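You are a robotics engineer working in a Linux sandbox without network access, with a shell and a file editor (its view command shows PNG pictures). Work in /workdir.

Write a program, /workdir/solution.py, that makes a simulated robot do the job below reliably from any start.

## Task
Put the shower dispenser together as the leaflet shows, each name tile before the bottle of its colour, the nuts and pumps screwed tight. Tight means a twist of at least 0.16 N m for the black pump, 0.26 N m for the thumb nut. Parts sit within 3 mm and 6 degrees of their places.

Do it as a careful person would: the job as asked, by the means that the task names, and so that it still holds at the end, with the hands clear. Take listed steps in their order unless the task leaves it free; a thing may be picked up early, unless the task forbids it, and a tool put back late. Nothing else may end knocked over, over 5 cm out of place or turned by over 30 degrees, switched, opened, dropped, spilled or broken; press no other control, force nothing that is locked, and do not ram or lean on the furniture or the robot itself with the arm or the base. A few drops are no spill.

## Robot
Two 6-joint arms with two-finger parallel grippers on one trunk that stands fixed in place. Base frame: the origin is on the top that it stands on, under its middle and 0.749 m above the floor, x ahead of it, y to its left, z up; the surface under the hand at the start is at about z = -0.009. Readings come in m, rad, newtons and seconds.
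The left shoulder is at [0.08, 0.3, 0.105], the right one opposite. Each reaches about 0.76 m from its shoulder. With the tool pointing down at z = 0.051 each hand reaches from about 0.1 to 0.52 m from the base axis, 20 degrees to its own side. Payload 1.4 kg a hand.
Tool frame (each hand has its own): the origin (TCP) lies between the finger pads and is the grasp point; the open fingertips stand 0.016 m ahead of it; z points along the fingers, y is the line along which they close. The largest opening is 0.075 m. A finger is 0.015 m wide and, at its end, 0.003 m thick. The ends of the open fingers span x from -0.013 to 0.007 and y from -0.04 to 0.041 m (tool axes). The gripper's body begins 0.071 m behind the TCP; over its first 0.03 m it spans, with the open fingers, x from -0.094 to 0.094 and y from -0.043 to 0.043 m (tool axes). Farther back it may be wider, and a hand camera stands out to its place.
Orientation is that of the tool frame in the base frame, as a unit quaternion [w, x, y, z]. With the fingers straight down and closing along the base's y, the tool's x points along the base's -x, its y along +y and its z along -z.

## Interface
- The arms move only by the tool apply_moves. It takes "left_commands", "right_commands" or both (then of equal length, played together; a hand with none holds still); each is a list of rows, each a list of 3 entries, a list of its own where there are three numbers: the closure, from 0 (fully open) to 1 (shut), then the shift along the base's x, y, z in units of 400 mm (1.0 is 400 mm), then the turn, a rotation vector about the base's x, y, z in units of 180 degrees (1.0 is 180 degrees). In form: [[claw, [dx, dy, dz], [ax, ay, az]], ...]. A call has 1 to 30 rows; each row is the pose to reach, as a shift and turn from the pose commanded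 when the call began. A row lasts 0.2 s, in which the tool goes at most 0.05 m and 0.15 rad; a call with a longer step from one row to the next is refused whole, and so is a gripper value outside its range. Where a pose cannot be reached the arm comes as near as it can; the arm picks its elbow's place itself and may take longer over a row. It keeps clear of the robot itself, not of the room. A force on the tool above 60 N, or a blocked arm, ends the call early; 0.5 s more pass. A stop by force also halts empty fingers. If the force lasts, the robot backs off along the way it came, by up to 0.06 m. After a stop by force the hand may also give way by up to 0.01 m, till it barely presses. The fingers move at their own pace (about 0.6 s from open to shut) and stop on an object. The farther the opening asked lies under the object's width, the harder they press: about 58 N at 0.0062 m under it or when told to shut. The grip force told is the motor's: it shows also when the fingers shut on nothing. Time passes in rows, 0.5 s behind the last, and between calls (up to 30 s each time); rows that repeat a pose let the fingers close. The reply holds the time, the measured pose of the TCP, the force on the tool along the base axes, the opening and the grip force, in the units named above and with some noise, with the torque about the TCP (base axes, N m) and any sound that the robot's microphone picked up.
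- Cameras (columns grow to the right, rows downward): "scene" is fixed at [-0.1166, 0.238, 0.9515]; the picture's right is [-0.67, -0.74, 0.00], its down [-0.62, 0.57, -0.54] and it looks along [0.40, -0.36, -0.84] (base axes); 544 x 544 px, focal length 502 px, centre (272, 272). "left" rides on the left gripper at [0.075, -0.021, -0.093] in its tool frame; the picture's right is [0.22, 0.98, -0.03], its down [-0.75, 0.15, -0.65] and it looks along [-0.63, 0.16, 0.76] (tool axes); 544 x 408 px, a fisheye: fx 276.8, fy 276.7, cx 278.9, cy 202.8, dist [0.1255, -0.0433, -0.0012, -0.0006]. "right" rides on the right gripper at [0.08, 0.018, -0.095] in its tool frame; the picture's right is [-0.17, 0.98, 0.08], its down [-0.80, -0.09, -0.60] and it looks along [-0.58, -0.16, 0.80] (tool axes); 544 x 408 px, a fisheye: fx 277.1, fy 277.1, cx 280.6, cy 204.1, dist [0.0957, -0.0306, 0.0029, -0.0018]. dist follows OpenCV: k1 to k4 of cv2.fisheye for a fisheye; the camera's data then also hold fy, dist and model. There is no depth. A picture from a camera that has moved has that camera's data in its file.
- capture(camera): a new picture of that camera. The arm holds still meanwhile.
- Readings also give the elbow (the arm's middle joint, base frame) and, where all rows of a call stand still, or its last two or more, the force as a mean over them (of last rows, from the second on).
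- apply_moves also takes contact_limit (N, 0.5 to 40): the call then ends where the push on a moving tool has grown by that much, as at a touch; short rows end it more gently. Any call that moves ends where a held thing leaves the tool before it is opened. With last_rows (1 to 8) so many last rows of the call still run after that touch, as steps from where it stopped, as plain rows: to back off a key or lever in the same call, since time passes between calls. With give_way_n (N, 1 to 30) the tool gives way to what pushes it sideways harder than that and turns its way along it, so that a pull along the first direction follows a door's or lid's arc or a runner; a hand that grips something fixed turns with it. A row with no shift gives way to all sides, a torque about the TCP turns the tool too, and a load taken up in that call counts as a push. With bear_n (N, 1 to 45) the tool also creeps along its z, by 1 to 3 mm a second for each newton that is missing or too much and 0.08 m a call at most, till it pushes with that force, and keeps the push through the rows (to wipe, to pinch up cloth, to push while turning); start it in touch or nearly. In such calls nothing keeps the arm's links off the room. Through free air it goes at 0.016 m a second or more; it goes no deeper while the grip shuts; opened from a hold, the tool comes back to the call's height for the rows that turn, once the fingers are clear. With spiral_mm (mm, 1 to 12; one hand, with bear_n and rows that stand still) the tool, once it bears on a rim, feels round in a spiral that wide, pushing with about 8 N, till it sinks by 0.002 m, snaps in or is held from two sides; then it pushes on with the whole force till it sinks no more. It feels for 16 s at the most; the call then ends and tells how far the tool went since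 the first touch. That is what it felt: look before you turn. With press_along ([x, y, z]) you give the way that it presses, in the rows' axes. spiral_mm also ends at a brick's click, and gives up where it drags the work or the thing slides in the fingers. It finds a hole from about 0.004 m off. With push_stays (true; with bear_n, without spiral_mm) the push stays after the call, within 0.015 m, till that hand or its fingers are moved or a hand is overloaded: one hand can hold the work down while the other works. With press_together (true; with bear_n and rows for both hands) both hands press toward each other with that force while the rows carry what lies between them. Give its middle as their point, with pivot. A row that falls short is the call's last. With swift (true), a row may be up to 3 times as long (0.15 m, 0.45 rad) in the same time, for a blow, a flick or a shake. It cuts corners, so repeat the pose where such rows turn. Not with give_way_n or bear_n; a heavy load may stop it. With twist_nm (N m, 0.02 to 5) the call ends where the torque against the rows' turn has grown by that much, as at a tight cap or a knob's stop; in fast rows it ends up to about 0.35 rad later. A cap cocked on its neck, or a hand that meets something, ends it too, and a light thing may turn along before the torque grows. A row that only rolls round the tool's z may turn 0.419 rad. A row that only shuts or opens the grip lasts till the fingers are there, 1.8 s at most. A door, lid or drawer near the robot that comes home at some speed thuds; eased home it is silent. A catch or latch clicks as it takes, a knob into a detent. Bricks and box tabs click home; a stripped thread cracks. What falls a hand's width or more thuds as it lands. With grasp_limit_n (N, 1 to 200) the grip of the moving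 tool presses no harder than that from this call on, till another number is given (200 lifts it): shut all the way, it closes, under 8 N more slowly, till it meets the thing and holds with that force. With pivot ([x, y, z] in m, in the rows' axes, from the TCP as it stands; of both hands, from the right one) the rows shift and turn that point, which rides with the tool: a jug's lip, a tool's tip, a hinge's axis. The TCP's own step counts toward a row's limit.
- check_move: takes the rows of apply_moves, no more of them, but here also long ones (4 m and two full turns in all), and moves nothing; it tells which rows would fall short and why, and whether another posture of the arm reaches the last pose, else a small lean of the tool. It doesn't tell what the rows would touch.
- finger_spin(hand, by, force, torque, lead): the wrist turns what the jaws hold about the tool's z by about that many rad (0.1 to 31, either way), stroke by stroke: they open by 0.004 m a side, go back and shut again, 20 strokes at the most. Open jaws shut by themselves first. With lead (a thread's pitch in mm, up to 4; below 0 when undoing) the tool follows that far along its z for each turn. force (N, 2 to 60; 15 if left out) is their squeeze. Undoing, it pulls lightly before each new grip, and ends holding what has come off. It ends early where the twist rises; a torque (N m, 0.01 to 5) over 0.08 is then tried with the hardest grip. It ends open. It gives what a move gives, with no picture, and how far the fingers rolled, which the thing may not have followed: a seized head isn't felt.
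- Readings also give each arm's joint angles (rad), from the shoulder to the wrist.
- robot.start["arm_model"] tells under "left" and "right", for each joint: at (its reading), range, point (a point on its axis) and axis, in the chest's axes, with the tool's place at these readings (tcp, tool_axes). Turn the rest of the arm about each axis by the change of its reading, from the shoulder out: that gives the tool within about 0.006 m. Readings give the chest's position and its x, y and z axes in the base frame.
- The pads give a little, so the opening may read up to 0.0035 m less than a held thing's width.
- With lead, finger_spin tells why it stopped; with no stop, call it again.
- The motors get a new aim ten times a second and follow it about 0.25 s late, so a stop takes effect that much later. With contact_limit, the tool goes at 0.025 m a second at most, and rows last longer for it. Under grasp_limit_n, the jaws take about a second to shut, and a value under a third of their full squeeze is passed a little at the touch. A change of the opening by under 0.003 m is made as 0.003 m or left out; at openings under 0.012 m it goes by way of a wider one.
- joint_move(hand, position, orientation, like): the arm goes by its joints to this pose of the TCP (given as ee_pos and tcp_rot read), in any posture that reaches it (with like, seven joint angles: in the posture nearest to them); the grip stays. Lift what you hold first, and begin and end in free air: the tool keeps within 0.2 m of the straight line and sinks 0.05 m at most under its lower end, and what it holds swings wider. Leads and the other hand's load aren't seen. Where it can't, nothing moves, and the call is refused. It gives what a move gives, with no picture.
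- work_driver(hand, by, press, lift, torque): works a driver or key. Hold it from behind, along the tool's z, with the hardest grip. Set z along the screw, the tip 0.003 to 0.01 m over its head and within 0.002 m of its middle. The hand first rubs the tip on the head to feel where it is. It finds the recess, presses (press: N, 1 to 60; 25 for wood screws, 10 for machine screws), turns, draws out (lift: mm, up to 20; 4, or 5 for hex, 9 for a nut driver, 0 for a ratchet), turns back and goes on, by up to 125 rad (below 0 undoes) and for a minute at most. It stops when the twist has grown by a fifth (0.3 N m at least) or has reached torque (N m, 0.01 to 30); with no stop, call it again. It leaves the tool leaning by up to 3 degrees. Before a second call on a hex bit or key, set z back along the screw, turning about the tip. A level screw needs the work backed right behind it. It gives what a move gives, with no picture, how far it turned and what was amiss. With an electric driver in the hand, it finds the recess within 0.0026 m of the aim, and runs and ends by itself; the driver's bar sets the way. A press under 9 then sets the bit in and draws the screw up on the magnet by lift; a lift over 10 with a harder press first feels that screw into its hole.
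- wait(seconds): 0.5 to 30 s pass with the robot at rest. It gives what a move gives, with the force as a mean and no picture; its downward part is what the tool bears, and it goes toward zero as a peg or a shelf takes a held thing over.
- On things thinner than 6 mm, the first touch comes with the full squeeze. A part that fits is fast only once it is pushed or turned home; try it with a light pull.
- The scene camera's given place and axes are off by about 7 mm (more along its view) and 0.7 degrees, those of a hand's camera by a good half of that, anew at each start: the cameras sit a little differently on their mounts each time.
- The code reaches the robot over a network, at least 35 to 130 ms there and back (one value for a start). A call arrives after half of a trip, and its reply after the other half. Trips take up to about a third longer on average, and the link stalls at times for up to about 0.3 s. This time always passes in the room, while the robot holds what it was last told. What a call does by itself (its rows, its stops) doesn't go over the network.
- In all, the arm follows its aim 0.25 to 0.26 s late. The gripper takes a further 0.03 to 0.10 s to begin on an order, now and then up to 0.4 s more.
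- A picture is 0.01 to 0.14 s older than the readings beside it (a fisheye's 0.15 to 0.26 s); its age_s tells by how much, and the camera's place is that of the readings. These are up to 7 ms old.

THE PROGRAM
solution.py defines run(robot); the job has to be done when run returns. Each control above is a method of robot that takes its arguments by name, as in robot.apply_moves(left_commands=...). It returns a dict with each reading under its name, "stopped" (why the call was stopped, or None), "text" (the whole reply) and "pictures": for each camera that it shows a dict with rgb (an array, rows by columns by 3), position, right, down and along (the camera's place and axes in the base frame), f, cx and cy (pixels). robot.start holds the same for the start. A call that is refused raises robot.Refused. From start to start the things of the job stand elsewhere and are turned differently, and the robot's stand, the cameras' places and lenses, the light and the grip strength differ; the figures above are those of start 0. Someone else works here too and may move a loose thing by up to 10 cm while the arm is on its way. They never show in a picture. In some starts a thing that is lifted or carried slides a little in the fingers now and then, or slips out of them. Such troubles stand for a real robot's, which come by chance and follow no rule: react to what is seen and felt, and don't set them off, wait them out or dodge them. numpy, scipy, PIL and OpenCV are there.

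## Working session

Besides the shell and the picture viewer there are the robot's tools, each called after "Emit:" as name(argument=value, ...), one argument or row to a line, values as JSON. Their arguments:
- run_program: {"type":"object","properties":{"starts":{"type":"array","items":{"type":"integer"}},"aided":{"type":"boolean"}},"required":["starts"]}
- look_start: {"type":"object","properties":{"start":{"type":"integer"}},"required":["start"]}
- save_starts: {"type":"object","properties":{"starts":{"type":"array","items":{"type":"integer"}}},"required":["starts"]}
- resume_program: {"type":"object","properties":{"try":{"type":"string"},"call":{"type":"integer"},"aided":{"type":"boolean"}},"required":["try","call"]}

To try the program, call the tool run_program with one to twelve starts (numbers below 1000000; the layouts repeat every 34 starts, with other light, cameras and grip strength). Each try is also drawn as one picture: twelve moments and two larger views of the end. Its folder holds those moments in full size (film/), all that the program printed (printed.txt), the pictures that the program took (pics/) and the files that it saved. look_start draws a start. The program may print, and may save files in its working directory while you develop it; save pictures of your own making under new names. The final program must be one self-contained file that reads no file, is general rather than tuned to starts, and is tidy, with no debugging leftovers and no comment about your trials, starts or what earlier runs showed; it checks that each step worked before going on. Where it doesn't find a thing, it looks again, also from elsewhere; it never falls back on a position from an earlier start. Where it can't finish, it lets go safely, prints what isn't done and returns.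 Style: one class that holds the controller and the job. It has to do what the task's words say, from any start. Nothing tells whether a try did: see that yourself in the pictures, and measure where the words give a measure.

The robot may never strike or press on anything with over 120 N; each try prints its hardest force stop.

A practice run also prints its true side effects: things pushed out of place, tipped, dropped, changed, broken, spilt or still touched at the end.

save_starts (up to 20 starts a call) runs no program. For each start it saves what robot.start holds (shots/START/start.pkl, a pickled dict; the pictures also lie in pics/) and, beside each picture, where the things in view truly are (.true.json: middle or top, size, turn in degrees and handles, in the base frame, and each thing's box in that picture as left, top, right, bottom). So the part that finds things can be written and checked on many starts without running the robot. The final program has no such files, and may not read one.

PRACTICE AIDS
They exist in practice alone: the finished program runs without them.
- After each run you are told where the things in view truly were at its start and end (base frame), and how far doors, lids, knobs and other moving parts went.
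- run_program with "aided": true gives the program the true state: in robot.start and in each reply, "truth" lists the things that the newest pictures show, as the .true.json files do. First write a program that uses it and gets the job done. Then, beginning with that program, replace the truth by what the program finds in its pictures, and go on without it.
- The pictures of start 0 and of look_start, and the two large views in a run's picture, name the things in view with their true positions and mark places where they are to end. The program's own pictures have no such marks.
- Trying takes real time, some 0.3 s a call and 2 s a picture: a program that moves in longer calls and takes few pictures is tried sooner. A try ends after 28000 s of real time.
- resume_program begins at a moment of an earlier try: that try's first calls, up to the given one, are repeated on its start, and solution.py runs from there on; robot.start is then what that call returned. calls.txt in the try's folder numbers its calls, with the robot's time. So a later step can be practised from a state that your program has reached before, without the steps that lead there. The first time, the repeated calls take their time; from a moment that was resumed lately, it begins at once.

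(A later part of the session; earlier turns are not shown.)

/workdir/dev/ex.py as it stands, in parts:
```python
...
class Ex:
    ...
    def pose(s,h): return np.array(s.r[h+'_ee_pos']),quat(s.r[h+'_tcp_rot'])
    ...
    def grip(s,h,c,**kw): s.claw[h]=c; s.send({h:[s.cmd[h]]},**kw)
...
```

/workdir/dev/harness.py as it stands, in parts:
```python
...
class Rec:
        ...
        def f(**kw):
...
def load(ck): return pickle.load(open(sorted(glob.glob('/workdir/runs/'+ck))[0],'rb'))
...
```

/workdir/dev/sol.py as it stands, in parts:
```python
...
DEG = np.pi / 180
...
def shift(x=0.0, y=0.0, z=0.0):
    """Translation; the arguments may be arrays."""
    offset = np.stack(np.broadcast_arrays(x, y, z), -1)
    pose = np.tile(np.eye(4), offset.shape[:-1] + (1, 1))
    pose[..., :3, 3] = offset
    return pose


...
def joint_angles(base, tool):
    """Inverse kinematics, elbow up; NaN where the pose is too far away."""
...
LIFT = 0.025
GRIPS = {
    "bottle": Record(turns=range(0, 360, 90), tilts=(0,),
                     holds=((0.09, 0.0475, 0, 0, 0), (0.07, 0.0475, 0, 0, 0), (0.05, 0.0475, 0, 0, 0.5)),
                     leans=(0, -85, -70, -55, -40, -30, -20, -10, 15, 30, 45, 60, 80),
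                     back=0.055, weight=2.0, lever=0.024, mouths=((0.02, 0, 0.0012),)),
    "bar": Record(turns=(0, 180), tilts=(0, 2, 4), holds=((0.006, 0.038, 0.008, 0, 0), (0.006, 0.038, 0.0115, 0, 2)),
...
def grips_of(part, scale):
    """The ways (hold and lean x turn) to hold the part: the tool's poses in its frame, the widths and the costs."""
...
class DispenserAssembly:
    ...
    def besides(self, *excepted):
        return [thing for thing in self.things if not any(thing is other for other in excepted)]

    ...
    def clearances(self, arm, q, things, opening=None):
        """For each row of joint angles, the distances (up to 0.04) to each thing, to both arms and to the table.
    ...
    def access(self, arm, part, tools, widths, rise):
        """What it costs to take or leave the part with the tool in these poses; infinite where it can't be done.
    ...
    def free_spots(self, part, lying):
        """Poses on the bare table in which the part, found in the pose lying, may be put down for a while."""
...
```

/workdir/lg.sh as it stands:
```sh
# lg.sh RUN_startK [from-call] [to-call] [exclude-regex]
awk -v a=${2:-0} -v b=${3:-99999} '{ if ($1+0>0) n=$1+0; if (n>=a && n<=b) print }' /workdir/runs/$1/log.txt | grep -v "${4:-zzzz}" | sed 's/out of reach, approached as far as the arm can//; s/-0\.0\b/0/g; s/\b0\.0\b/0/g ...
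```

View /workdir/v/a.jpg

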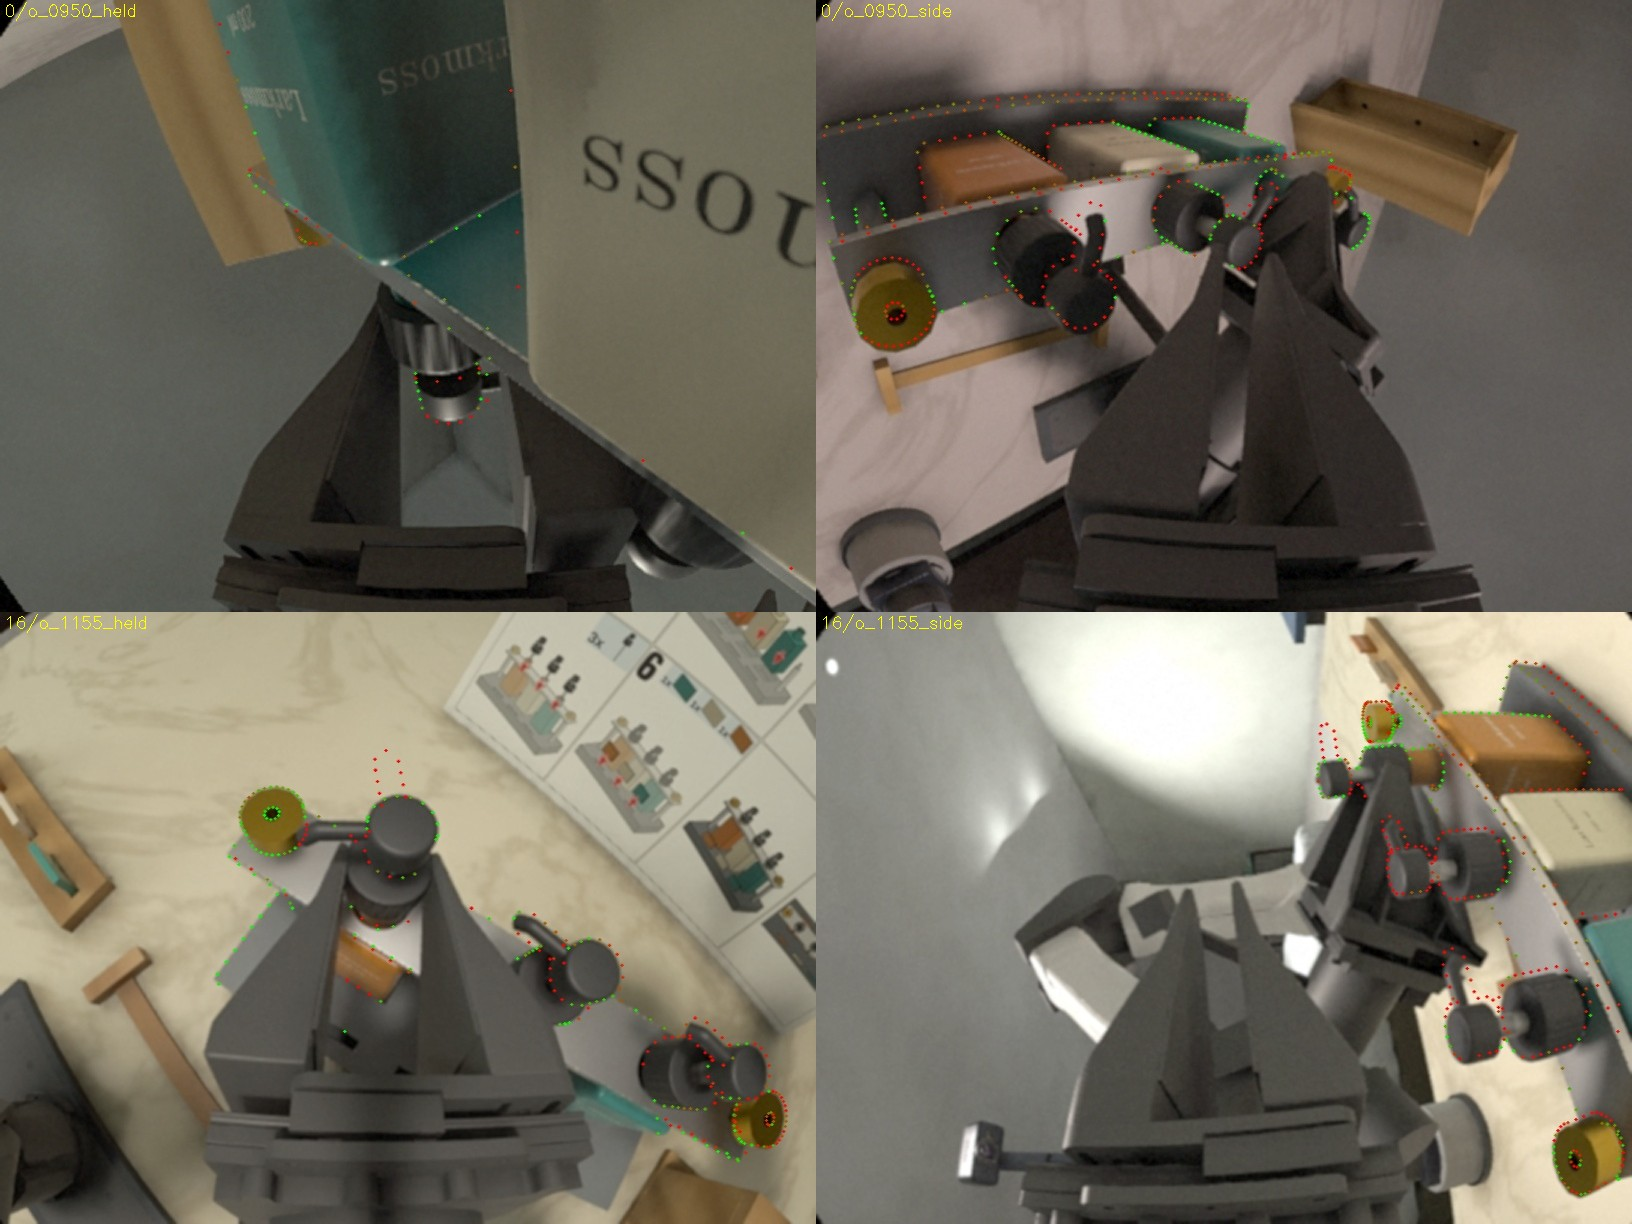

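```bash
cd /workdir && ./lg.sh 034_start16 1088 1160 "settle" | head -32; echo; ./lg.sh 034_start0 881 952 "settle\|FORCE" | head -32; echo; ./lg.sh 034_start3 578 606; cat src/40_finding.py | sed -n '/def best_views/,$p'
```

```text
1088 t2111 stand1 0.59 n88 [-0.4 -0.8 0.2 | 0.1 -0.3 -0.1] z 0.1
1088 t2111 stand1 0.63 n216 [-0.7 1.8 0.1 | 0 -0.1 0.5] z 0.2
1088 t2111 held 0.59 [0.5 0.5 -2.1 | -0.3 -0.8 0]
1088 t2111 OVER kin 103.7 [0.5 -2.5 104.9 | -2.0 -0.7 0.3] black pump (-6 -5) foot 147 yaw -65 tilt 2
1097 t2121 stand1 0.63 n83 [-0.6 -0.2 0.2 | 0 0 0] z 0.3
1097 t2121 stand1 0.63 n217 [-0.4 1.6 0 | 0 -0.1 0.5] z 0.4
1097 t2121 held 0.56 [0.1 -0.2 0 | 0.2 0 0.3]
1097 t2121 OVER kin 98.3 [-4.2 -1.2 98.1 | -0.4 -1.8 9.7] black pump (-10 -4) foot 140 yaw -56 tilt 2
1101 t2126 stand1 0.66 n78 [-0.9 0.4 0.6 | 0 0 0.1] z 1.0
1101 t2126 stand1 0.63 n215 [0.1 1.1 -0.6 | 0 -0.1 0.4] z 0.4
1101 t2126 held 0.52 [0 0.1 -0.2 | -0.1 0 -0.3]
1101 t2126 OVER kin 83.0 [3.1 1.5 82.4 | -2.0 3.3 9.9] black pump (-4 -3) foot 125 yaw -56 tilt 4
1101 t2126 PECK pump mouth 89.3 1 True
1114 t2155 stand1 0.63 n93 [-0.6 -0.6 -1.3 | 0 -0.1 0.2] z -0.3
1114 t2155 stand1 0.61 n235 [1.0 1.8 -0.1 | 0 0 0.5] z -0.4
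1114 t2155 held 0.42 [0.3 0.1 -1.3 | -0.2 -0.2 -0.3]
1114 t2155 OVER kin 19.3 [-0.2 -1.5 21.6 | -0.9 -0.4 -0.1] black pump (-8 -5) foot 63 yaw -65 tilt 1
1127 t2172 stand1 0.58 n80 [0.3 0.1 -0.1 | 0 0 0.2] z -0.4
1127 t2172 stand1 0.62 n201 [1.3 1.3 0.4 | 0 -0.1 0.4] z 0
1127 t2172 held 0.40 [-0.5 0.8 -0.6 | -0.4 -1.1 -1.0]
1127 t2172 OVER kin 10.6 [-0.1 -0.9 10.5 | -0.5 1.1 5.3] black pump (-9 -3) foot 51 yaw -60 tilt 3
1141 t2191 stand1 0.63 n78 [0.1 0.5 -0.3 | 0 0 -0.2] z -0.7
1141 t2191 stand1 0.62 n199 [0.8 1.0 0.5 | 0 0 0.5] z -0.2
1141 t2191 held 0.41 [0 0.2 0 | -0.2 -0.2 -0.3]
1141 t2191 OVER kin 10.6 [0.8 0.1 10.8 | 0.2 1.2 9.0] black pump (-8 -2) foot 51 yaw -56 tilt 3
1155 t2209 stand1 0.50 n109 [0.3 -0.6 1.3 | 0 0.1 0] z 0.5
1155 t2209 stand1 0.62 n201 [0.5 1.7 -0.9 | 0 -0.1 0.4] z -0.4
1155 t2209 held 0.41 [0.1 -0.1 -0.9 | 0 -0.3 0]
1155 t2209 OVER kin 10.8 [1.1 -1.7 10.0 | -0.2 1.4 10.9] black pump (-8 -4) foot 51 yaw -55 tilt 4

881 t1775 stand1 0.00 n0 [0 0 -0.3 | -0.1 0 0] z 0
881 t1775 stand1 0.70 n304 [3.1 -2.2 3.8 | 0.1 -0.4 0.6] z 3.8
881 t1775 held 0.54 [2.3 1.1 -8.3 | -7.7 8.5 2.6]
881 t1775 OVER kin 119.7 [-3.5 -9.6 118.3 | -4.3 6.7 6.4] black pump (-10 -6) foot 165 yaw 231 tilt 8
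892 t1788 stand1 0.00 n0 [0 0 0 | 0 0 0] z 0
892 t1788 stand1 0.69 n300 [3.1 -1.7 4.1 | -0.1 -0.4 0.6] z 4.1
892 t1788 held 0.62 [-0.3 -0.1 0.3 | -0.1 0.2 -0.2]
892 t1788 OVER kin 110.8 [3.8 1.8 111.1 | -2.0 1.0 -0.6] black pump (-1 7) foot 157 yaw 224 tilt 2
896 t1793 stand1 0.00 n0 [0 0 0 | 0 0 0] z 0
896 t1793 stand1 0.67 n298 [3.1 -2.3 3.7 | 0 -0.5 0.5] z 3.7
896 t1793 held 0.61 [-0.1 -0.1 0.3 | -0.1 -0.3 -0.1]
896 t1793 OVER kin 97.6 [0 9.8 97.6 | -2.8 -1.4 -0.9] black pump (-4 14) foot 143 yaw 224 tilt 3
896 t1793 PECK pump mouth 102.3 1 True
908 t1819 stand1 0.65 n75 [-0.6 1.0 1.8 | 0 0 0.4] z 1.8
908 t1819 stand1 0.53 n283 [3.2 -1.5 1.9 | 0.1 -0.1 0.1] z 3.7
908 t1819 held 0.52 [0.6 0 -1.4 | -0.6 0.9 -0.4]
908 t1819 OVER kin 22.0 [0 -2.4 19.6 | -0.2 -0.6 -0.5] black pump (-4 5) foot 68 yaw 224 tilt 1
   #917 apply_moves right hand : row 1 (row 1: joint 4 at its end (1 is at the shoulder); short by 0.004 m and 0.017 rad)
922 t1836 stand1 0.49 n61 [2.4 0.4 -3.0 | 0 0.1 -0.8] z -1.2
922 t1836 stand1 0.53 n292 [0.6 -1.7 3.9 | 0 -0.2 1.1] z 2.7
922 t1836 held 0.52 [-0.5 -0.1 0.2 | -0.3 0.5 -0.1]
922 t1836 OVER kin 9.7 [-0.8 0.9 13.3 | 1.8 -1.8 -7.7] black pump (-3 11) foot 61 yaw 216 tilt 4
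936 t1854 stand1 0.44 n52 [0.5 0.7 -1.3 | 0 0 -0.3] z -2.6
936 t1854 stand1 0.54 n290 [-0.1 -2.4 4.2 | -0.2 0.1 1.3] z 1.6
936 t1854 held 0.45 [-0.5 0 -0.2 | -0.1 -0.7 -0.3]
936 t1854 OVER kin 11.3 [0.1 0.6 13.0 | 2.4 -1.3 -8.7] black pump (-3 11) foot 60 yaw 215 tilt 3
950 t1873 stand1 0.44 n48 [-0.1 -0.4 0.4 | 0 0 0.3] z -2.2
950 t1873 stand1 0.55 n292 [0.3 -1.6 4.2 | -0.2 0.1 1.0] z 2.0
950 t1873 held 0.50 [-0.1 -0.1 0.5 | -0.2 0.3 -0.1]
950 t1873 OVER kin 12.5 [-1.3 1.0 12.3 | 2.0 -0.9 -9.7] black pump (-4 11) foot 60 yaw 214 tilt 3

578 t1022 PECK bottle mouth 20.9 8 False
578 t1022 RETRY bottle
579 t1024 MISHAP bottle the bottle does not go in @ advance fit
584 t1045 held 0.71 [0.8 -0.6 -0.9 | -0.1 0 0.4]
596 t1076 stand4 0.69 n1304 [-0.9 0.4 0.9 | -0.1 0.2 -0.1] z 1.2
604 t1103 refit3 bottle 0.36 [1.8 1.2 -5.4 | 1.0 1.3 -7.1] true off 4 tilt 0/0
604 t1103 refit3 bottle 0.40 [-0.1 3.5 -0.9 | 0.8 0.6 -0.2] true off 4 tilt 0/1
604 t1103 refit3 bottle 0.16 [1.1 2.4 0 | 0.2 -0.3 7.1] true off 130 tilt 0/0
604 t1103 refit3 bottle 0.14 [-1.0 -4.5 -1.8 | 0.2 0.4 2.7] true off 108 tilt 0/0
604 t1103 refit3 bottle 0.13 [2.7 0.1 -1.0 | -0.2 0 -11.4] true off 24 tilt 0/0
604 t1103 refit3 bottle 0.21 [2.4 -0.8 -1.0 | 0.1 -0.3 -0.3] true off 63 tilt 0/0
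604 t1103 refit3 bottle 0.16 [1.0 2.6 -0.7 | -0.1 -0.1 0.7] true off 58 tilt 0/0
604 t1103 refit3 bottle 0.17 [1.3 2.6 0.3 | 0 0.1 -5.2] true off 188 tilt 0/0
604 t1103 refit3 bottle 0.14 [-2.0 -1.1 1.2 | -0.5 -0.1 -0.2] true off 21 tilt 0/1
604 t1103 refit3 bottle 0.23 [2.6 -6.4 -0.9 | 0.1 0.1 -2.5] true off 206 tilt 0/90
604 t1103 refit3 bottle 0.15 [5.5 -2.4 1.0 | -0.2 0.1 -2.3] true off 183 tilt 0/90
604 t1103 refit3 bottle 0.10 [-0.8 3.9 -1.7 | -0.1 0 0.2] true off 183 tilt 0/90
604 t1103 refit3 bottle 0.13 [0.1 2.2 -1.3 | 0 0 2.0] true off 166 tilt 0/90
604 t1103 refit3 bottle 0.18 [-0.5 1.4 0.1 | -0.1 0 0.5] true off 191 tilt 0/90
604 t1103 refit3 bottle 0.12 [0.4 -2.0 -0.3 | 0 0.1 1.7] true off 182 tilt 0/90
604 t1103 refit3 bottle 0.12 [2.9 3.5 -0.3 | 0 0 1.8] true off 184 tilt 0/90
604 t1103 refit3 bottle 0.11 [5.1 2.2 -0.3 | -0.1 0 4.5] true off 307 tilt 0/90
604 t1103 SEARCH bottle 3 missing 1 -> 1
def best_views(views, thing, blockers, count=7):
    """The views that show most of the thing from nearby."""
    points = apply(thing.pose, thing.shape.edges[::9, :3])
    worth = [in_sight(v, points, blockers).mean() / length(v.pose[:3, 3] - centre_of(thing)) for v in views]
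    return [views[n] for n in np.argsort(worth)[::-1][:count] if worth[n]]


def fit_leaflet(views, table, blockers):
    """The best fit of the leaflet, which stands in the far half of the table."""
    guesses = [make_thing("leaflet", table.pose @ shift(x, y, 0.007) @ turn("x", LEAFLET_SLOPE))
               for x, y in zip(*grid(np.linspace(-0.18, 0.18, 7), (0.1, 0.15, 0.2, 0.25)))]
    return max((fit_outline(best_views(views, guess, blockers), guess.shape, guess.pose, flat(0.04, 0.15, 0.002, 0.005),
                            (0.06, 0.04, 0.03, 0.02, 0.01, 0.006), blockers, 0.05) for guess in guesses),
               key=lambda fit: fit.share)


def best_roll(views, thing, blockers):
    """The thing's pose, turned about its own axis to where it fits the views best."""
    poses = thing.pose @ turn("z", np.arange(0, 360, 12) * DEG)
    return max(poses, key=lambda pose: sum((agreement(outline(v, thing.shape, pose, blockers)) - 0.25).sum()
                                           for v in views))


def redness_at(views, points, blockers):
    """A number that is high for orange, near zero for cream and low for teal."""
    seen = np.vstack([sample(v.rgb, project(v, points))[in_sight(v, points, blockers)] for v in views]) + 3.0
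    return np.median(np.log(seen[:, 0] / seen[:, 1])) if len(seen) else 0.0


def redness_of(views, thing, blockers):
    points = thing.shape.centre + np.array([(-0.4, 0, 0.2), (0, 0, 0.25), (0.4, 0, 0.2)]) * thing.shape.high
    return redness_at(views, apply(thing.pose, points), blockers)


def colour_order(views, leaflet, blockers):
    """For teal, cream and orange, the place (0 to 2 from the left) that step 2 of the leaflet gives it."""
    spots = apply(leaflet.pose, LEAFLET_BOTTLES * leaflet.shape.high)
    return np.argsort([redness_at(views, spot[None], blockers) for spot in spots])
```

```bash
cd /workdir && df -h . | tail -1; grep -n "def flat" -A4 src/*.py; ./lg.sh 034_start4 194 252 "stand\|refit3"; echo; ./lg.sh 034_start0 799 857 "stand"; echo; ./lg.sh 034_start16 745 780;  echo; ./lg.sh 034_start16 1281 1335; ./lg.sh 034_start16 1415 1426; sed -n '583,592p' runs/034_start3/calls.txt | cut -c1-200; ls runs/034_start3/pics | wc -l
```

```text
/dev/vda        252G  5.7G   76G   7% /
src/40_finding.py:3:def flat(across, turning, up=0.0005, tipping=0.0):
src/40_finding.py-4-    """Spread of a pose for fit_outline."""
src/40_finding.py-5-    return np.diag([across, across, up, tipping, tipping, turning])
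src/40_finding.py-6-
src/40_finding.py-7-
194 t426 SEATED orange bottle (-1 -1) foot 8 yaw 91 tilt 0 want foot 8
194 t426 TAKE bottle left cost 8.2 lean 30 w47 [0.124 0.38  0.   ] spot [0.219 0.478]
198 t439 refit1 bottle 0.64 [0.1 2.7 1.0 | 0 0 -0.9] true off 8 tilt 0/0
198 t439 settle 0 [-0.6 -1.7 -0.6 | 0.3 0.2 0.6] -> [-0.6 -1.7 -0.6 | 0.3 0.2 0.6]
   #199 apply_moves left hand : row 4 (row 4: the arm would meet the robot's body; short by 0.01 m and 0.017 rad)
   #200 REFUSED joint_move it found no way there; nothing moved
200 t440 MISHAP bottle the left arm falls short @ advance take glide follow send
217 t483 TAKE bottle left cost 8.0 lean 30 w47 [0.125 0.383 0.   ] spot [ 0.158 -0.05 ]
220 t490 refit1 bottle 0.62 [-0.8 -0.3 0.9 | 0 0 -0.9] true off 8 tilt 0/0
229 t503 settle 9 [4.1 0 -1.7 | 1.7 -0.8 1.3] -> [1.7 -0.9 -1.7 | 1.8 -1.4 0.5]
   #230 apply_moves left hand : row 4 (row 4: the arm would meet the robot's body; short by 0.009 m and 0 rad)
   #231 REFUSED joint_move it found no way there; nothing moved
231 t504 MISHAP bottle the left arm falls short @ advance take glide follow send
246 t535 TAKE bottle left cost 10.4 lean 30 w47 [0.125 0.383 0.   ] spot [ 0.181 -0.011]
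249 t544 refit1 bottle 0.68 [-0.8 -0.5 0.8 | 0 0 -2.6] true off 8 tilt 0/0
249 t544 settle 0 [1.9 0.2 -3.1 | 0.1 -0.3 3.1] -> [1.9 0.2 -3.1 | 0.1 -0.3 3.1]
   #250 apply_moves left hand : row 3 (row 3: the arm would meet the robot's body; short by 0.004 m and 0 rad)
251 t546 MISHAP bottle the left arm falls short @ advance take glide follow send
251 t546 GIVEUP bottle

799 t1617 SEATED black pump (3 8) foot 43 yaw 166 tilt 0 want foot 43
799 t1617 TIGHT pump 2.18
799 t1617 TAKE pump right cost 5.9 lean -100 w33 [ 0.479 -0.377  0.021] spot [ 0.162 -0.476]
803 t1628 refit1 pump 0.64 [-0.1 0.4 -0.8 | 0 0 -0.1] true off 4 tilt 99/99
804 t1630 settle 1 [-1.0 -1.3 11.6 | -0.9 -2.5 -0.5] -> [0.4 -0.4 -1.6 | -0.5 -2.7 -0.4]
814 t1644 settle 9 [-2.9 1.0 9.8 | -0.5 -2.1 -0.2] -> [-4.4 1.0 -6.1 | -1.8 -6.1 -0.2]
815 t1647 MISHAP pump something keeps the fingers from the pump @ advance take
829 t1678 refit3 pump 0.43 [0.4 -1.5 -2.3 | 6.8 -2.3 -1.0] true off 4 tilt 99/97
829 t1678 TAKE pump right cost 8.2 lean -100 w33 [ 0.479 -0.378  0.018] spot [ 0.432 -0.012]
832 t1686 refit1 pump 0.64 [-0.6 1.0 -0.7 | 0 0 0.1] true off 4 tilt 99/97
833 t1688 settle 1 [-4.0 -1.4 6.5 | -0.4 -1.2 -0.4] -> [-0.1 -0.8 -2.2 | 0 -2.2 -0.3]
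843 t1702 settle 9 [-3.7 -0.5 8.0 | -0.7 -1.6 -0.1] -> [-1.4 -0.1 3.1 | -1.4 -7.1 -0.4]
844 t1703 width 32.4 of 33.4
857 t1734 refit3 pump 0.45 [-4.6 1.0 -12.9 | -7.0 10.4 -0.9] true off 7 tilt 101/92
857 t1734 TAKE pump right cost 3.6 lean -80 w33 [ 0.423 -0.012  0.013] 

753 t1549 settle 9 [-2.6 0.8 4.8 | -0.1 -1.2 -0.5] -> [-0.1 -2.1 3.4 | 0.7 -2.4 -0.3]
754 t1550 width 28.0 of 29.1
758 t1558 stroke pump 1.97 RESISTED black pump (-7 2) foot 38 yaw -103 tilt 0
758 t1558 take pump right cost 6.3 lean -48 w29 [0.347 0.129 0.117] angle 120
762 t1569 stand1 0.66 n149 [2.4 -1.8 0.4 | 0 -0.3 0] z 0.4
766 t1575 settle 4 [-5.8 -2.1 5.5 | 0.4 -0.3 -0.2] -> [1.9 1.3 -6.8 | 1.6 -2.8 -0.5]
776 t1590 settle 9 [-1.6 -2.0 9.1 | 1.3 -0.9 -0.2] -> [-2.8 -2.2 -10.3 | 3.4 -2.0 -1.3]
777 t1592 MISHAP pump something keeps the fingers from the pump @ advance screw stroke take

1281 t2398 stand2 0.70 n282 [-1.7 1.7 -1.0 | 0 0.1 0.2] z -1.3
1281 t2398 SEATED black pump (-8 -4) foot 44 yaw -64 tilt 0 want foot 42
1281 t2398 take pump left cost 8.1 lean -36 w29 [0.305 0.263 0.121] angle 108
1284 t2404 stand1 0.69 n149 [0 -0.6 1.9 | -0.1 0 -0.1] z 0.6
1284 t2404 settle 0 [0.4 -1.1 -0.5 | -0.1 0 0.2] -> [0.4 -1.1 -0.5 | -0.1 0 0.2]
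1294 t2419 settle 9 [-1.5 1.9 -0.3 | 0.1 0.3 0.5] -> [-1.1 0.6 -0.5 | -0.3 0.3 0.4]
1295 t2420 width 28.0 of 29.1
1298 t2428 stroke pump 0.29  black pump (3 6) foot 42 yaw 151 tilt 0
1298 t2428 take pump left cost 15.2 lean -36 w29 [0.305 0.263 0.122] angle 36
1301 t2434 stand1 0.76 n268 [1.1 1.5 -0.4 | 0.3 -0.1 0.3] z 0.2
1301 t2434 settle 0 [-0.3 0.9 2.2 | -0.2 -0.2 -0.2] -> [-0.3 0.9 2.2 | -0.2 -0.2 -0.2]
1303 t2438 settle 1 [1.0 0.1 1.1 | 0.1 0.1 -0.1] -> [0.2 -0.1 0.8 | -0.1 0.4 0.1]
1304 t2439 width 28.0 of 29.1
1307 t2444 stroke pump 0.39  black pump (6 3) foot 42 yaw 116 tilt 0
1307 t2444 take pump right cost 21.0 lean -60 w19 [0.307 0.264 0.122] angle 48
1311 t2456 stand1 0.58 n86 [-2.1 0.3 0.2 | 0 0.2 -0.1] z 0.4
1312 t2458 settle 1 [3.8 -2.3 6.2 | 0.4 -0.6 -0.2] -> [1.5 -0.8 0 | 0.2 1.1 0.2]
1317 t2466 settle 4 [0.4 -1.8 5.7 | 0.6 -0.5 0.1] -> [0.5 0.1 4.0 | 1.0 0.1 0.3]
1318 t2467 width 18.4 of 18.8
1321 t2473 stroke pump 0.52  black pump (6 -4) foot 42 yaw 57 tilt 0
1321 t2473 take pump left cost 8.1 lean -36 w29 [0.304 0.265 0.121] angle 96
1325 t2484 stand1 0.71 n173 [0.8 -3.0 -1.2 | -0.1 0 -0.1] z -0.8
1330 t2491 settle 5 [1.0 2.2 4.2 | 0 -0.5 -0.1] -> [1.5 -0.9 0.8 | -0.5 0.6 0]
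1332 t2495 settle 1 [0.4 -1.1 0.5 | -0.4 0 -0.1] -> [-0.6 0 0.2 | -0.2 0.3 -0.1]
1333 t2496 MISHAP pump the pump is not in the fingers as it should be @ advance screw stroke take check_grip
1335 t2499 GIVEUP pump
1415 t2669 stand2 0.73 n445 [0.1 -1.5 0.2 | 0.1 0.3 0] z -0.1
1415 t2669 SEATED orange tile (-1 -0) foot 15 yaw 0 tilt 0 want foot 15
1415 t2669 TAKE tile left cost 2.7 lean 25 w43 [0.168 0.45  0.005] 
1419 t2681 refit1 tile 0.62 [0.1 0.4 0.1 | 0 0 0.1] true off 1 tilt 0/0
1419 t2681 settle 0 [0.5 0.6 0.6 | 0 -0.1 -0.4] -> [0.5 0.6 0.6 | 0 -0.1 -0.4]
1421 t2685 settle 1 [1.1 0.1 0.1 | -0.2 -0.3 0.1] -> [-0.4 0.2 0.9 | -0.4 0.1 0.3]
1422 t2686 width 42.4 of 43.3
   #1424 apply_moves heard: thud | stopped in row 16 (left hand): the held thing left the tool; the commanded pose is now the measured one
1425 t2697 MISHAP tile stopped in row 16 (left hand): the held thing left the tool; the commanded pose is now the measured one @ advance fit travel fo
583 1044.9 s apply_moves
584 1045.0 s capture
585 1047.9 s apply_moves
586 1049.0 s apply_moves
587 1051.6 s apply_moves
588 1057.8 s apply_moves
589 1058.0 s capture
590 1061.4 s apply_moves
591 1061.5 s capture
592 1067.5 s apply_moves
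366
```

```bash
cd /workdir/dev && cat > t_x.py <<'E'
from harness import *
for ck in ('0200','0231','0251'):
    j,n,T=load('034_start4/ck_%s*'%ck);m=j.move;a=m.arm
    print('base',a.base[:3,3],'q',a.q/DEG)
    for b in (0.055,.04,.03,.02,0):
        tool=m.part.pose@m.grip@shift(z=-b);q=joint_angles(a.base,tool)
        th=j.besides(m.part);f=j.clearances(a,q[None],th)[0];names=[t.kind for t in th]+['other','own','table']
        print(b,tool[:3,3],np.round(q/DEG),[(i,names[i],round(f[i]*1e3)) for i in np.argsort(f)[:3]])
    print(tool[:3,:3])
E
python t_x.py; cd ..; ls runs/034_start3/pics | sed -n '230,260p' | head -3; grep -c capture runs/034_start3/calls.txt; awk '$1<=597 && /capture/' runs/034_start3/calls.txt | wc -l; cat m.py
```

```text
base [0.059 0.301 0.11 ] q [ 73.329   2.808 126.625  79.563   7.34  -17.128]
0.055 [0.124 0.408 0.1  ] [ 74.   3. 121.  85.   7. -16.] [(np.int64(22), 'own', 18), (np.int64(2), 'robot', 40), (np.int64(1), 'robot', 40)]
0.04 [0.124 0.401 0.087] [ 74.   3. 124.  82.   8. -16.] [(np.int64(22), 'own', 16), (np.int64(2), 'robot', 32), (np.int64(1), 'robot', 40)]
0.03 [0.124 0.396 0.078] [ 73.   3. 127.  79.   8. -17.] [(np.int64(22), 'own', 17), (np.int64(2), 'robot', 28), (np.int64(1), 'robot', 40)]
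0.02 [0.124 0.391 0.07 ] [ 73.   3. 129.  77.   8. -17.] [(np.int64(22), 'own', 13), (np.int64(2), 'robot', 23), (np.int64(1), 'robot', 40)]
0 [0.124 0.381 0.052] [ 72.   3. 133.  72.   8. -18.] [(np.int64(22), 'own', 5), (np.int64(2), 'robot', 9), (np.int64(23), 'table', 34)]
[[ 0.027 -1.     0.013]
 [-0.867 -0.03  -0.497]
 [ 0.497  0.003 -0.868]]
base [0.059 0.301 0.11 ] q [ 72.813   1.6   127.715  78.196   8.471 -17.013]
0.055 [0.124 0.408 0.1  ] [ 74.   4. 121.  85.   7. -16.] [(np.int64(22), 'own', 17), (np.int64(2), 'robot', 39), (np.int64(1), 'robot', 40)]
0.04 [0.124 0.401 0.087] [ 74.   3. 124.  81.   8. -16.] [(np.int64(22), 'own', 16), (np.int64(2), 'robot', 32), (np.int64(1), 'robot', 40)]
0.03 [0.124 0.396 0.078] [ 73.   3. 127.  79.   8. -17.] [(np.int64(22), 'own', 16), (np.int64(2), 'robot', 27), (np.int64(1), 'robot', 40)]
0.02 [0.124 0.391 0.07 ] [ 73.   3. 129.  77.   8. -17.] [(np.int64(22), 'own', 13), (np.int64(2), 'robot', 23), (np.int64(1), 'robot', 40)]
0 [0.124 0.381 0.052] [ 72.   3. 133.  72.   8. -18.] [(np.int64(22), 'own', 5), (np.int64(2), 'robot', 8), (np.int64(23), 'table', 34)]
[[ 0.024 -1.     0.013]
 [-0.866 -0.028 -0.499]
 [ 0.499  0.001 -0.867]]
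base [0.059 0.301 0.11 ] q [ 73.936   2.866 126.511  79.051   8.472 -17.586]
0.055 [0.124 0.408 0.1  ] [ 74.   4. 121.  85.   7. -16.] [(np.int64(22), 'own', 17), (np.int64(2), 'robot', 39), (np.int64(1), 'robot', 40)]
0.04 [0.124 0.401 0.087] [ 74.   3. 124.  82.   8. -16.] [(np.int64(22), 'own', 16), (np.int64(2), 'robot', 32), (np.int64(1), 'robot', 40)]
0.03 [0.124 0.396 0.078] [ 73.   3. 127.  79.   8. -17.] [(np.int64(22), 'own', 17), (np.int64(2), 'robot', 28), (np.int64(1), 'robot', 40)]
0.02 [0.124 0.391 0.069] [ 73.   3. 129.  77.   8. -17.] [(np.int64(22), 'own', 13), (np.int64(2), 'robot', 23), (np.int64(1), 'robot', 40)]
0 [0.125 0.381 0.052] [ 72.   3. 133.  72.   8. -18.] [(np.int64(22), 'own', 6), (np.int64(2), 'robot', 8), (np.int64(23), 'table', 34)]
[[ 0.027 -1.     0.013]
 [-0.863 -0.03  -0.504]
 [ 0.504  0.003 -0.864]]
528_right.png
542_left.json
542_left.png
180
131
import sys,glob,cv2
sys.path.insert(0,'/workdir/dev');from mont import mont
F=[f for a in sys.argv[3:] for f in sorted(glob.glob('/workdir/runs/'+a))]
mont([cv2.imread(f) for f in F],int(sys.argv[1]),'/workdir/v/a.jpg',[f.split('start')[1][:-4] for f in F],float(sys.argv[2]))
```

```bash
cd /workdir && ls runs/034_start3/pics | grep png | awk -F_ '$1>=575 && $1<=606' | tr '\n' ' '; python m.py 3 .8 '034_start3/o_0584*' '034_start3/pics/589*png' '034_start3/pics/591*png' '034_start3/pics/593*png' '034_start3/o_0604_refit0*' '034_start3/o_0604_refit1*'
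```

```text
585_left.png 586_right.png 599_left.png 600_right.png 
```

View /workdir/v/a.jpg

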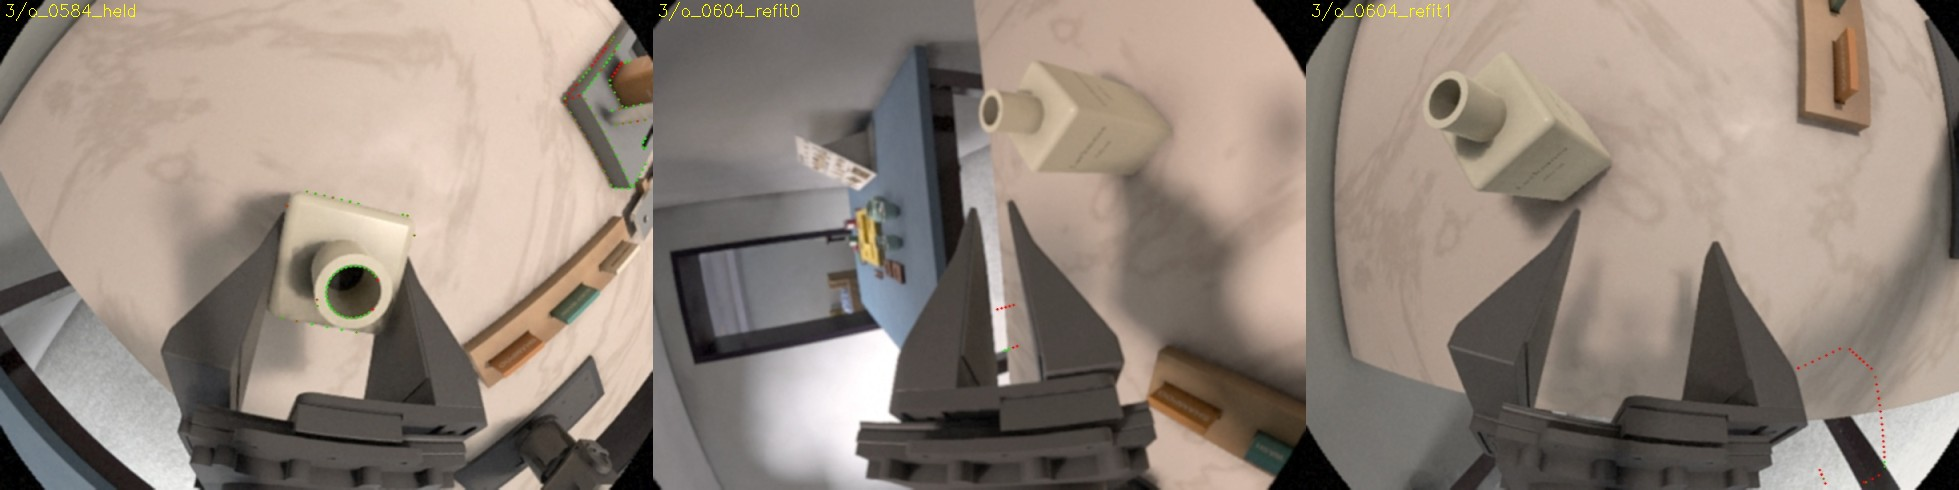

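```bash
cd /workdir && ./lg.sh 034_start16 1335 1354 | head; ./lg.sh 034_start16 1425 1568 "stand" | head -30; cat dev/t_why.py; cd dev; cat > t_x.py <<'E'
from harness import *
j,n,T=load('034_start3/ck_0686_take*');m=j.extra;p=m.part
print(p.pose)
grips,widths,liking=grips_of(p,j.scale)
for a in j.arms:
    c=j.access(a,p,p.pose@grips,widths[:,:1],LIFT);print(a.name,np.round(c.min(1).reshape(3,-1),1))
    sp=j.free_spots(p,p.pose);c=j.access(a,p,sp[:,None,None]@grips,widths,LIFT);print(len(sp),np.round(c.min((0,2)).reshape(3,-1),1))
print(np.round(liking.min(1).reshape(3,-1),1),GRIPS['bottle'].leans)
E
python t_x.py; sed -n '1,/def best_views/p' ../src/40_finding.py
```

```text
1335 t2499 GIVEUP pump
1341 t2513 refit3 tile 0.69 [0.1 0.8 1.5 | 0.1 0.2 -0.6] true off 2 tilt 0/0
1347 t2525 refit3 tile 0.64 [0.2 0.5 0 | 0.1 -0.1 -0.1] true off 1 tilt 0/0
1353 t2540 refit3 tile 0.61 [0.6 0.5 -0.3 | 0.1 -0.1 -1.3] true off 3 tilt 0/0
1353 t2540 TAKE tile left cost 2.6 lean 35 w43 [0.157 0.52  0.006] 
1425 t2697 MISHAP tile stopped in row 16 (left hand): the held thing left the tool; the commanded pose is now the measured one @ advance fit travel fo
1505 t2845 SEARCH tile 33 missing 1 -> 0
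1512 t2864 refit3 tile 0.27 [-1.2 0.7 2.3 | 0 0 5.7] true off 219 tilt 90/0
1535 t2926 SEARCH tile 46 missing 1 -> 0
1541 t2941 refit3 tile 0.35 [0.9 -2.0 -0.3 | 0 -0.1 0.3] true off 221 tilt 0/1
1541 t2941 TAKE tile left cost 3.5 lean 25 w43 [0.171 0.45  0.007] 
1544 t2946 refit1 tile 0.43 [-2.5 -3.0 0.2 | 0 0 0.8] true off 220 tilt 0/1
1545 t2947 settle 1 [3.2 4.3 0.5 | 0.2 -0.3 -1.0] -> [-0.9 -0.4 0.4 | -1.1 1.5 0.3]
1546 t2949 settle 0 [-1.2 -0.4 -2.9 | -0.7 0.6 0.4] -> [-1.2 -0.4 -2.9 | -0.7 0.6 0.4]
1547 t2951 MISHAP tile the tile is not in the fingers as it should be @ advance take check_grip
1564 t2990 refit3 tile 0.32 [3.3 6.1 0.4 | 0 0.1 -2.2] true off 223 tilt 0/1
1564 t2990 TAKE tile left cost 4.0 lean -45 w43 [0.171 0.452 0.008] 
1567 t2996 refit1 tile 0.16 [10.6 3.9 0.1 | 0 0 10.7] true off 223 tilt 0/1
1567 t2996 MISHAP tile the tile is not where it was @ advance take
1567 t2996 GIVEUP tile
1568 t3000 END cpu 174 {'pump': np.int64(1), 'tile': 1}
from worlds import *
def detail(j,part,pose,rise,top=5):
    G,W,L=grips_of(part,j.scale);back=GRIPS[part.kind].back;R=[];things=j.besides(part);names=[t.kind for t in things]+['other','own','table']
    for arm in j.arms:
        for w,a in np.argwhere(np.isfinite(L)):
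            P=pose@G[w,a]
            if abs(P[2,1])>.7 or P[2,2]>0: continue
            st=np.array([P@shift(z=-back*n/2) for n in range(3)]+[shift(z=rise/n)@P for n in(1,2)]);q=joint_angles(arm.base,st);room=j.room(arm,q)
            if room.min()<-.3: continue
            c=j.clearances(arm,q,things,W[w,a]+SPARE);s,k=np.unravel_index(c.argmin(),c.shape)
            R.append((min(room.min()/6,c.min()),'%s way%d lean%.0f turn%d room %.3f@%d q%s clear %.1f %s@%d'%(arm.name[0],w,np.arctan2(-(turn('z',-GRIPS[part.kind].turns[a]*DEG)@G[w,a])[0,2],-G[w,a][2,2])/DEG,a,room.min(),room.argmin(),q[room.argmin()].round(2),c.min()*1e3,names[k],s)))
    for _,x in sorted(R,reverse=True)[:top]: print('   ',x)
def fill(j,*kinds):
    for k in kinds:
        for p,s in zip(j.all_of(k),SEATS[k]): p.seat=j.scaled(*s)
    j.set_stand(j.stand.pose)
if __name__=='__main__':
    for n in(10,19):
        j,T=world(n);fill(j,'bottle');p=j.all_of('bar')[0];print(n,'bar fit',j.scale,j.arms[0].trim[:6]/DEG,j.arms[0].base[:3,3]);detail(j,p,j.stand.pose@j.scaled(*SEATS['bar'][0]),rise_of(p,j.scale))
    j,T=world(16);fill(j,'bottle');p=j.all_of('bar')[0];print(16,'bar take',yaw_of(p.pose)/DEG);detail(j,p,p.pose,LIFT)
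    j,T=world(33);p=min(j.all_of('bottle'),key=lambda p:length(p.pose[:2,3]-[.17,.33]));print(33,'bottle take',p.pose[:2,3],j.arms[0].base[:3,3]);detail(j,p,p.pose,LIFT)
    j,T=world(12);p=min(j.all_of('tile'),key=lambda p:length(p.pose[:2,3]-[.16,.34]));print(12,'tile take',p.pose[:2,3],yaw_of(p.pose)/DEG,j.arms[0].base[:3,3]);detail(j,p,p.pose,LIFT)
    for n,c in((25,(.57,-.11)),(28,(.55,-.46)),(6,(.43,.12))):
        j,T=world(n);fill(j,'bottle','bar','nut');p=min(j.all_of('pump'),key=lambda p:length(p.pose[:2,3]-c));print(n,'pump take',(invert((j.all_of('pump holder')[0] if n>6 else j.stand).pose)@p.pose)[:3].T.round(3).tolist());detail(j,p,p.pose,LIFT)
[[-0.008 -0.815  0.579  0.427]
 [-0.009 -0.579 -0.815  0.327]
 [ 1.    -0.012 -0.002  0.025]
 [ 0.     0.     0.     1.   ]]
left [[ inf 13.9  inf  inf  inf  inf  inf  inf  inf  inf  inf  inf  inf]
 [ inf  1.2  inf  inf  inf  inf  inf  inf  inf  inf  inf  inf  inf]
 [ inf  0.8  inf  inf  inf  inf  inf  inf  inf  inf  inf  inf  inf]]
80 [[0.8 inf 0.4 0.4 0.4 0.4 0.5 0.6 0.6 0.5 0.5 0.5 1.1]
 [0.6 inf 0.5 0.4 0.4 0.4 0.5 0.5 0.5 0.5 0.5 0.5 inf]
 [0.6 inf inf 0.4 0.4 0.4 0.5 0.5 0.5 0.5 0.5 inf inf]]
right [[inf inf inf inf inf inf inf inf inf inf inf inf inf]
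 [inf inf inf inf inf inf inf inf inf inf inf inf inf]
 [inf inf inf inf inf inf inf inf inf inf inf inf inf]]
80 [[0.8 inf 0.4 0.4 0.4 0.5 0.5 0.6 0.7 0.6 0.6 0.8 inf]
 [0.7 inf 0.4 0.4 0.4 0.4 0.5 0.5 0.6 0.6 0.6 1.  inf]
 [0.6 inf inf 0.4 0.4 0.4 0.5 0.6 0.6 0.5 0.9 inf inf]]
[[0.  6.3 5.3 4.  2.6 1.6 0.6 0.  0.1 0.3 0.6 1.1 1.9]
 [0.  5.1 4.1 3.  1.8 1.  0.1 inf 0.1 0.3 0.6 1.1 1.9]
 [inf 4.3 3.4 2.5 inf inf inf inf inf 0.8 1.1 1.6 2.4]] (0, -85, -70, -55, -40, -30, -20, -10, 15, 30, 45, 60, 80)
# ---------------------------------------------------------------- finding things

def flat(across, turning, up=0.0005, tipping=0.0):
    """Spread of a pose for fit_outline."""
    return np.diag([across, across, up, tipping, tipping, turning])


def paint(mask, points, value):
    """Fill the points' hull in a mask of the table map."""
    cells = (points[:, 1::-1] - [MAP_Y[0], MAP_X[0]]) / CELL
    cv2.fillConvexPoly(mask, cv2.convexHull(cells.astype(np.int32)), value)


def bare_area(table, things):
    """A mask of the map: the table less what stands on it."""
    area = np.full((len(MAP_X), len(MAP_Y)), table is None, np.uint8)
    if table:
        paint(area, corners_of(table)[0], 1)
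    for corners in itertools.chain(*map(corners_of, things)):
        if corners[:, 2].min() < 0.02 and corners[:, 2].max() > 0.0135:
            paint(area, corners, 0)
    return cv2.erode(area, np.ones((5, 5), np.uint8))


def mosaic(views, height, blockers):
    """The detail of all views, laid over each other on the table map raised to the given height."""
    total = np.zeros((len(MAP_X), len(MAP_Y), 3), np.float32)
    count = np.zeros(total.shape[:2], np.float32)
    solids = [corners for thing in blockers for corners in corners_of(thing) if corners[:, 2].max() > height + 0.02]
    for view in views:
        pixels, seen = map_pixels(view, height)
        eye = view.pose[:3, 3]
        for corners in solids:
            drop = np.clip(eye[2] - corners[:, 2:], 0.05, eye[2] - height)
            paint(seen, eye + (corners - eye) * (eye[2] - height) / drop, 0)
        detail = np.log(view.rgb + np.float32(15))
        detail -= cv2.blur(detail, (31, 31))
        cv2.accumulate(sample(detail, pixels), total, seen)
        count += seen
    return total / (count[..., None] + 1)


def peaks_of(scores, count):
    """Rows and columns of the highest scores that lie apart."""
    for _ in range(count):
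        cell = cv2.minMaxLoc(scores)[3]
        cv2.circle(scores, cell, 10, 0, -1)
        yield cell[::-1]


def plan_view(shape, rest):
    """Height of the resting shape's main outline from above, and its points, directions and contrasts."""
    above = Record(pose=shift(0.01, 0.02, 20) @ turn("x", np.pi), focal=1, centre=1, bend=[1], free=np.ones((3, 3)),
                   blockers=[])
    trace = outline(above, shape, rest)
    points = apply(rest, trace.points)
    level = np.abs(points[:, 2] - points[:, 2:]) < 0.009
    chosen = np.flatnonzero(level[level.sum(1).argmax()])
    chosen = chosen[np.linspace(0, len(chosen) - 1, min(len(chosen), 60)).astype(int)]
    directions = np.arctan2(-trace.normals[chosen, 1], trace.normals[chosen, 0])
    return points[chosen, 2].mean(), points[chosen], directions, trace.contrast[chosen]


def likely_poses(views, shape, rest, yaws, area, blockers, count):
    """The poses on the table, within the area (a mask of the map), that fit the pictures best."""
    height, points, directions, contrasts = plan_view(shape, rest)
    detail = mosaic(views, height, blockers)
    along_x, along_y = (cv2.Sobel(detail, -1, dx, 1 - dx, scale=0.25) for dx in (0, 1))
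    rows, columns = np.nonzero(area)
    top, bottom, left, right = rows.min(), rows.max() + 1, columns.min(), columns.max() + 1
    pad = int(length(points).max() / CELL) + 2

    @functools.cache
    def response(sector, contrast):
        cosine, sine = math.cos(sector * np.pi / 8), math.sin(sector * np.pi / 8)
        across, along = cosine * along_x + sine * along_y, cosine * along_y - sine * along_x
        if any(contrast):
            across, along = (cv2.transform(slope, -np.array([contrast])) for slope in (across, along))
        else:
            across, along = (np.sqrt(cv2.transform(slope ** 2, np.ones((1, 3)))) for slope in (across, along))
        strength = cv2.dilate(np.maximum(across - np.abs(along), 0), None) ** 2
        return np.pad((255 * strength / (strength + 0.07 ** 2)).astype(np.uint8), pad)

    best = np.zeros((bottom - top, right - left), np.float32)
    best_yaw = np.zeros_like(best)
    sides = (directions * 2 / np.pi).round().astype(int) % 4
    for yaw in np.arange(*yaws, 2.5 / pad):
        cells = (apply(turn("z", yaw), points)[:, :2] / CELL).round().astype(int) + pad
        sectors = ((directions + yaw) * 8 / np.pi).round() % np.where(contrasts.any(1), 16, 8)
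        sums = [np.full(best.shape, 1 + 40 * n, np.uint16) for n in np.bincount(sides)]
        for (i, j), side, sector, contrast in zip(cells, sides, sectors, contrasts):
            sums[side] += response(sector, tuple(contrast))[top + i:bottom + i, left + j:right + j]
        score = np.prod(sums, 0, np.float32)
        best_yaw[score > best] = yaw
        np.maximum(best, score, out=best)
    best *= area[top:bottom, left:right]
    return [shift(MAP_X[top + i], MAP_Y[left + j]) @ turn("z", float(best_yaw[i, j])) @ rest
            for i, j in peaks_of(best, count)]


def poses_by_darkness(views, shape, rest, yaws, area, blockers, count):
    """The like for a black thing: its first solid lies on one of the darkest spots, and all turns are tried."""
    darkness = -cv2.GaussianBlur(mosaic(views, rest[2, 3], blockers).max(-1), (0, 0), 3) * area
    for i, j in peaks_of(darkness, count):
        poses = shift(MAP_X[i], MAP_Y[j]) @ turn("z", np.arange(*yaws, 0.26)) @ rest @ shift(*-shape.solids[0, :3])
        near = best_views(views, Record(shape=shape, pose=poses[0]), blockers, 5)
        yield max((fit_outline(near, shape, pose, flat(0.004, 0.15, 0.003, 0.1), (0.008, 0.005), blockers)
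                   for pose in poses), key=lambda fit: fit.share).pose


def best_views(views, thing, blockers, count=7):
```

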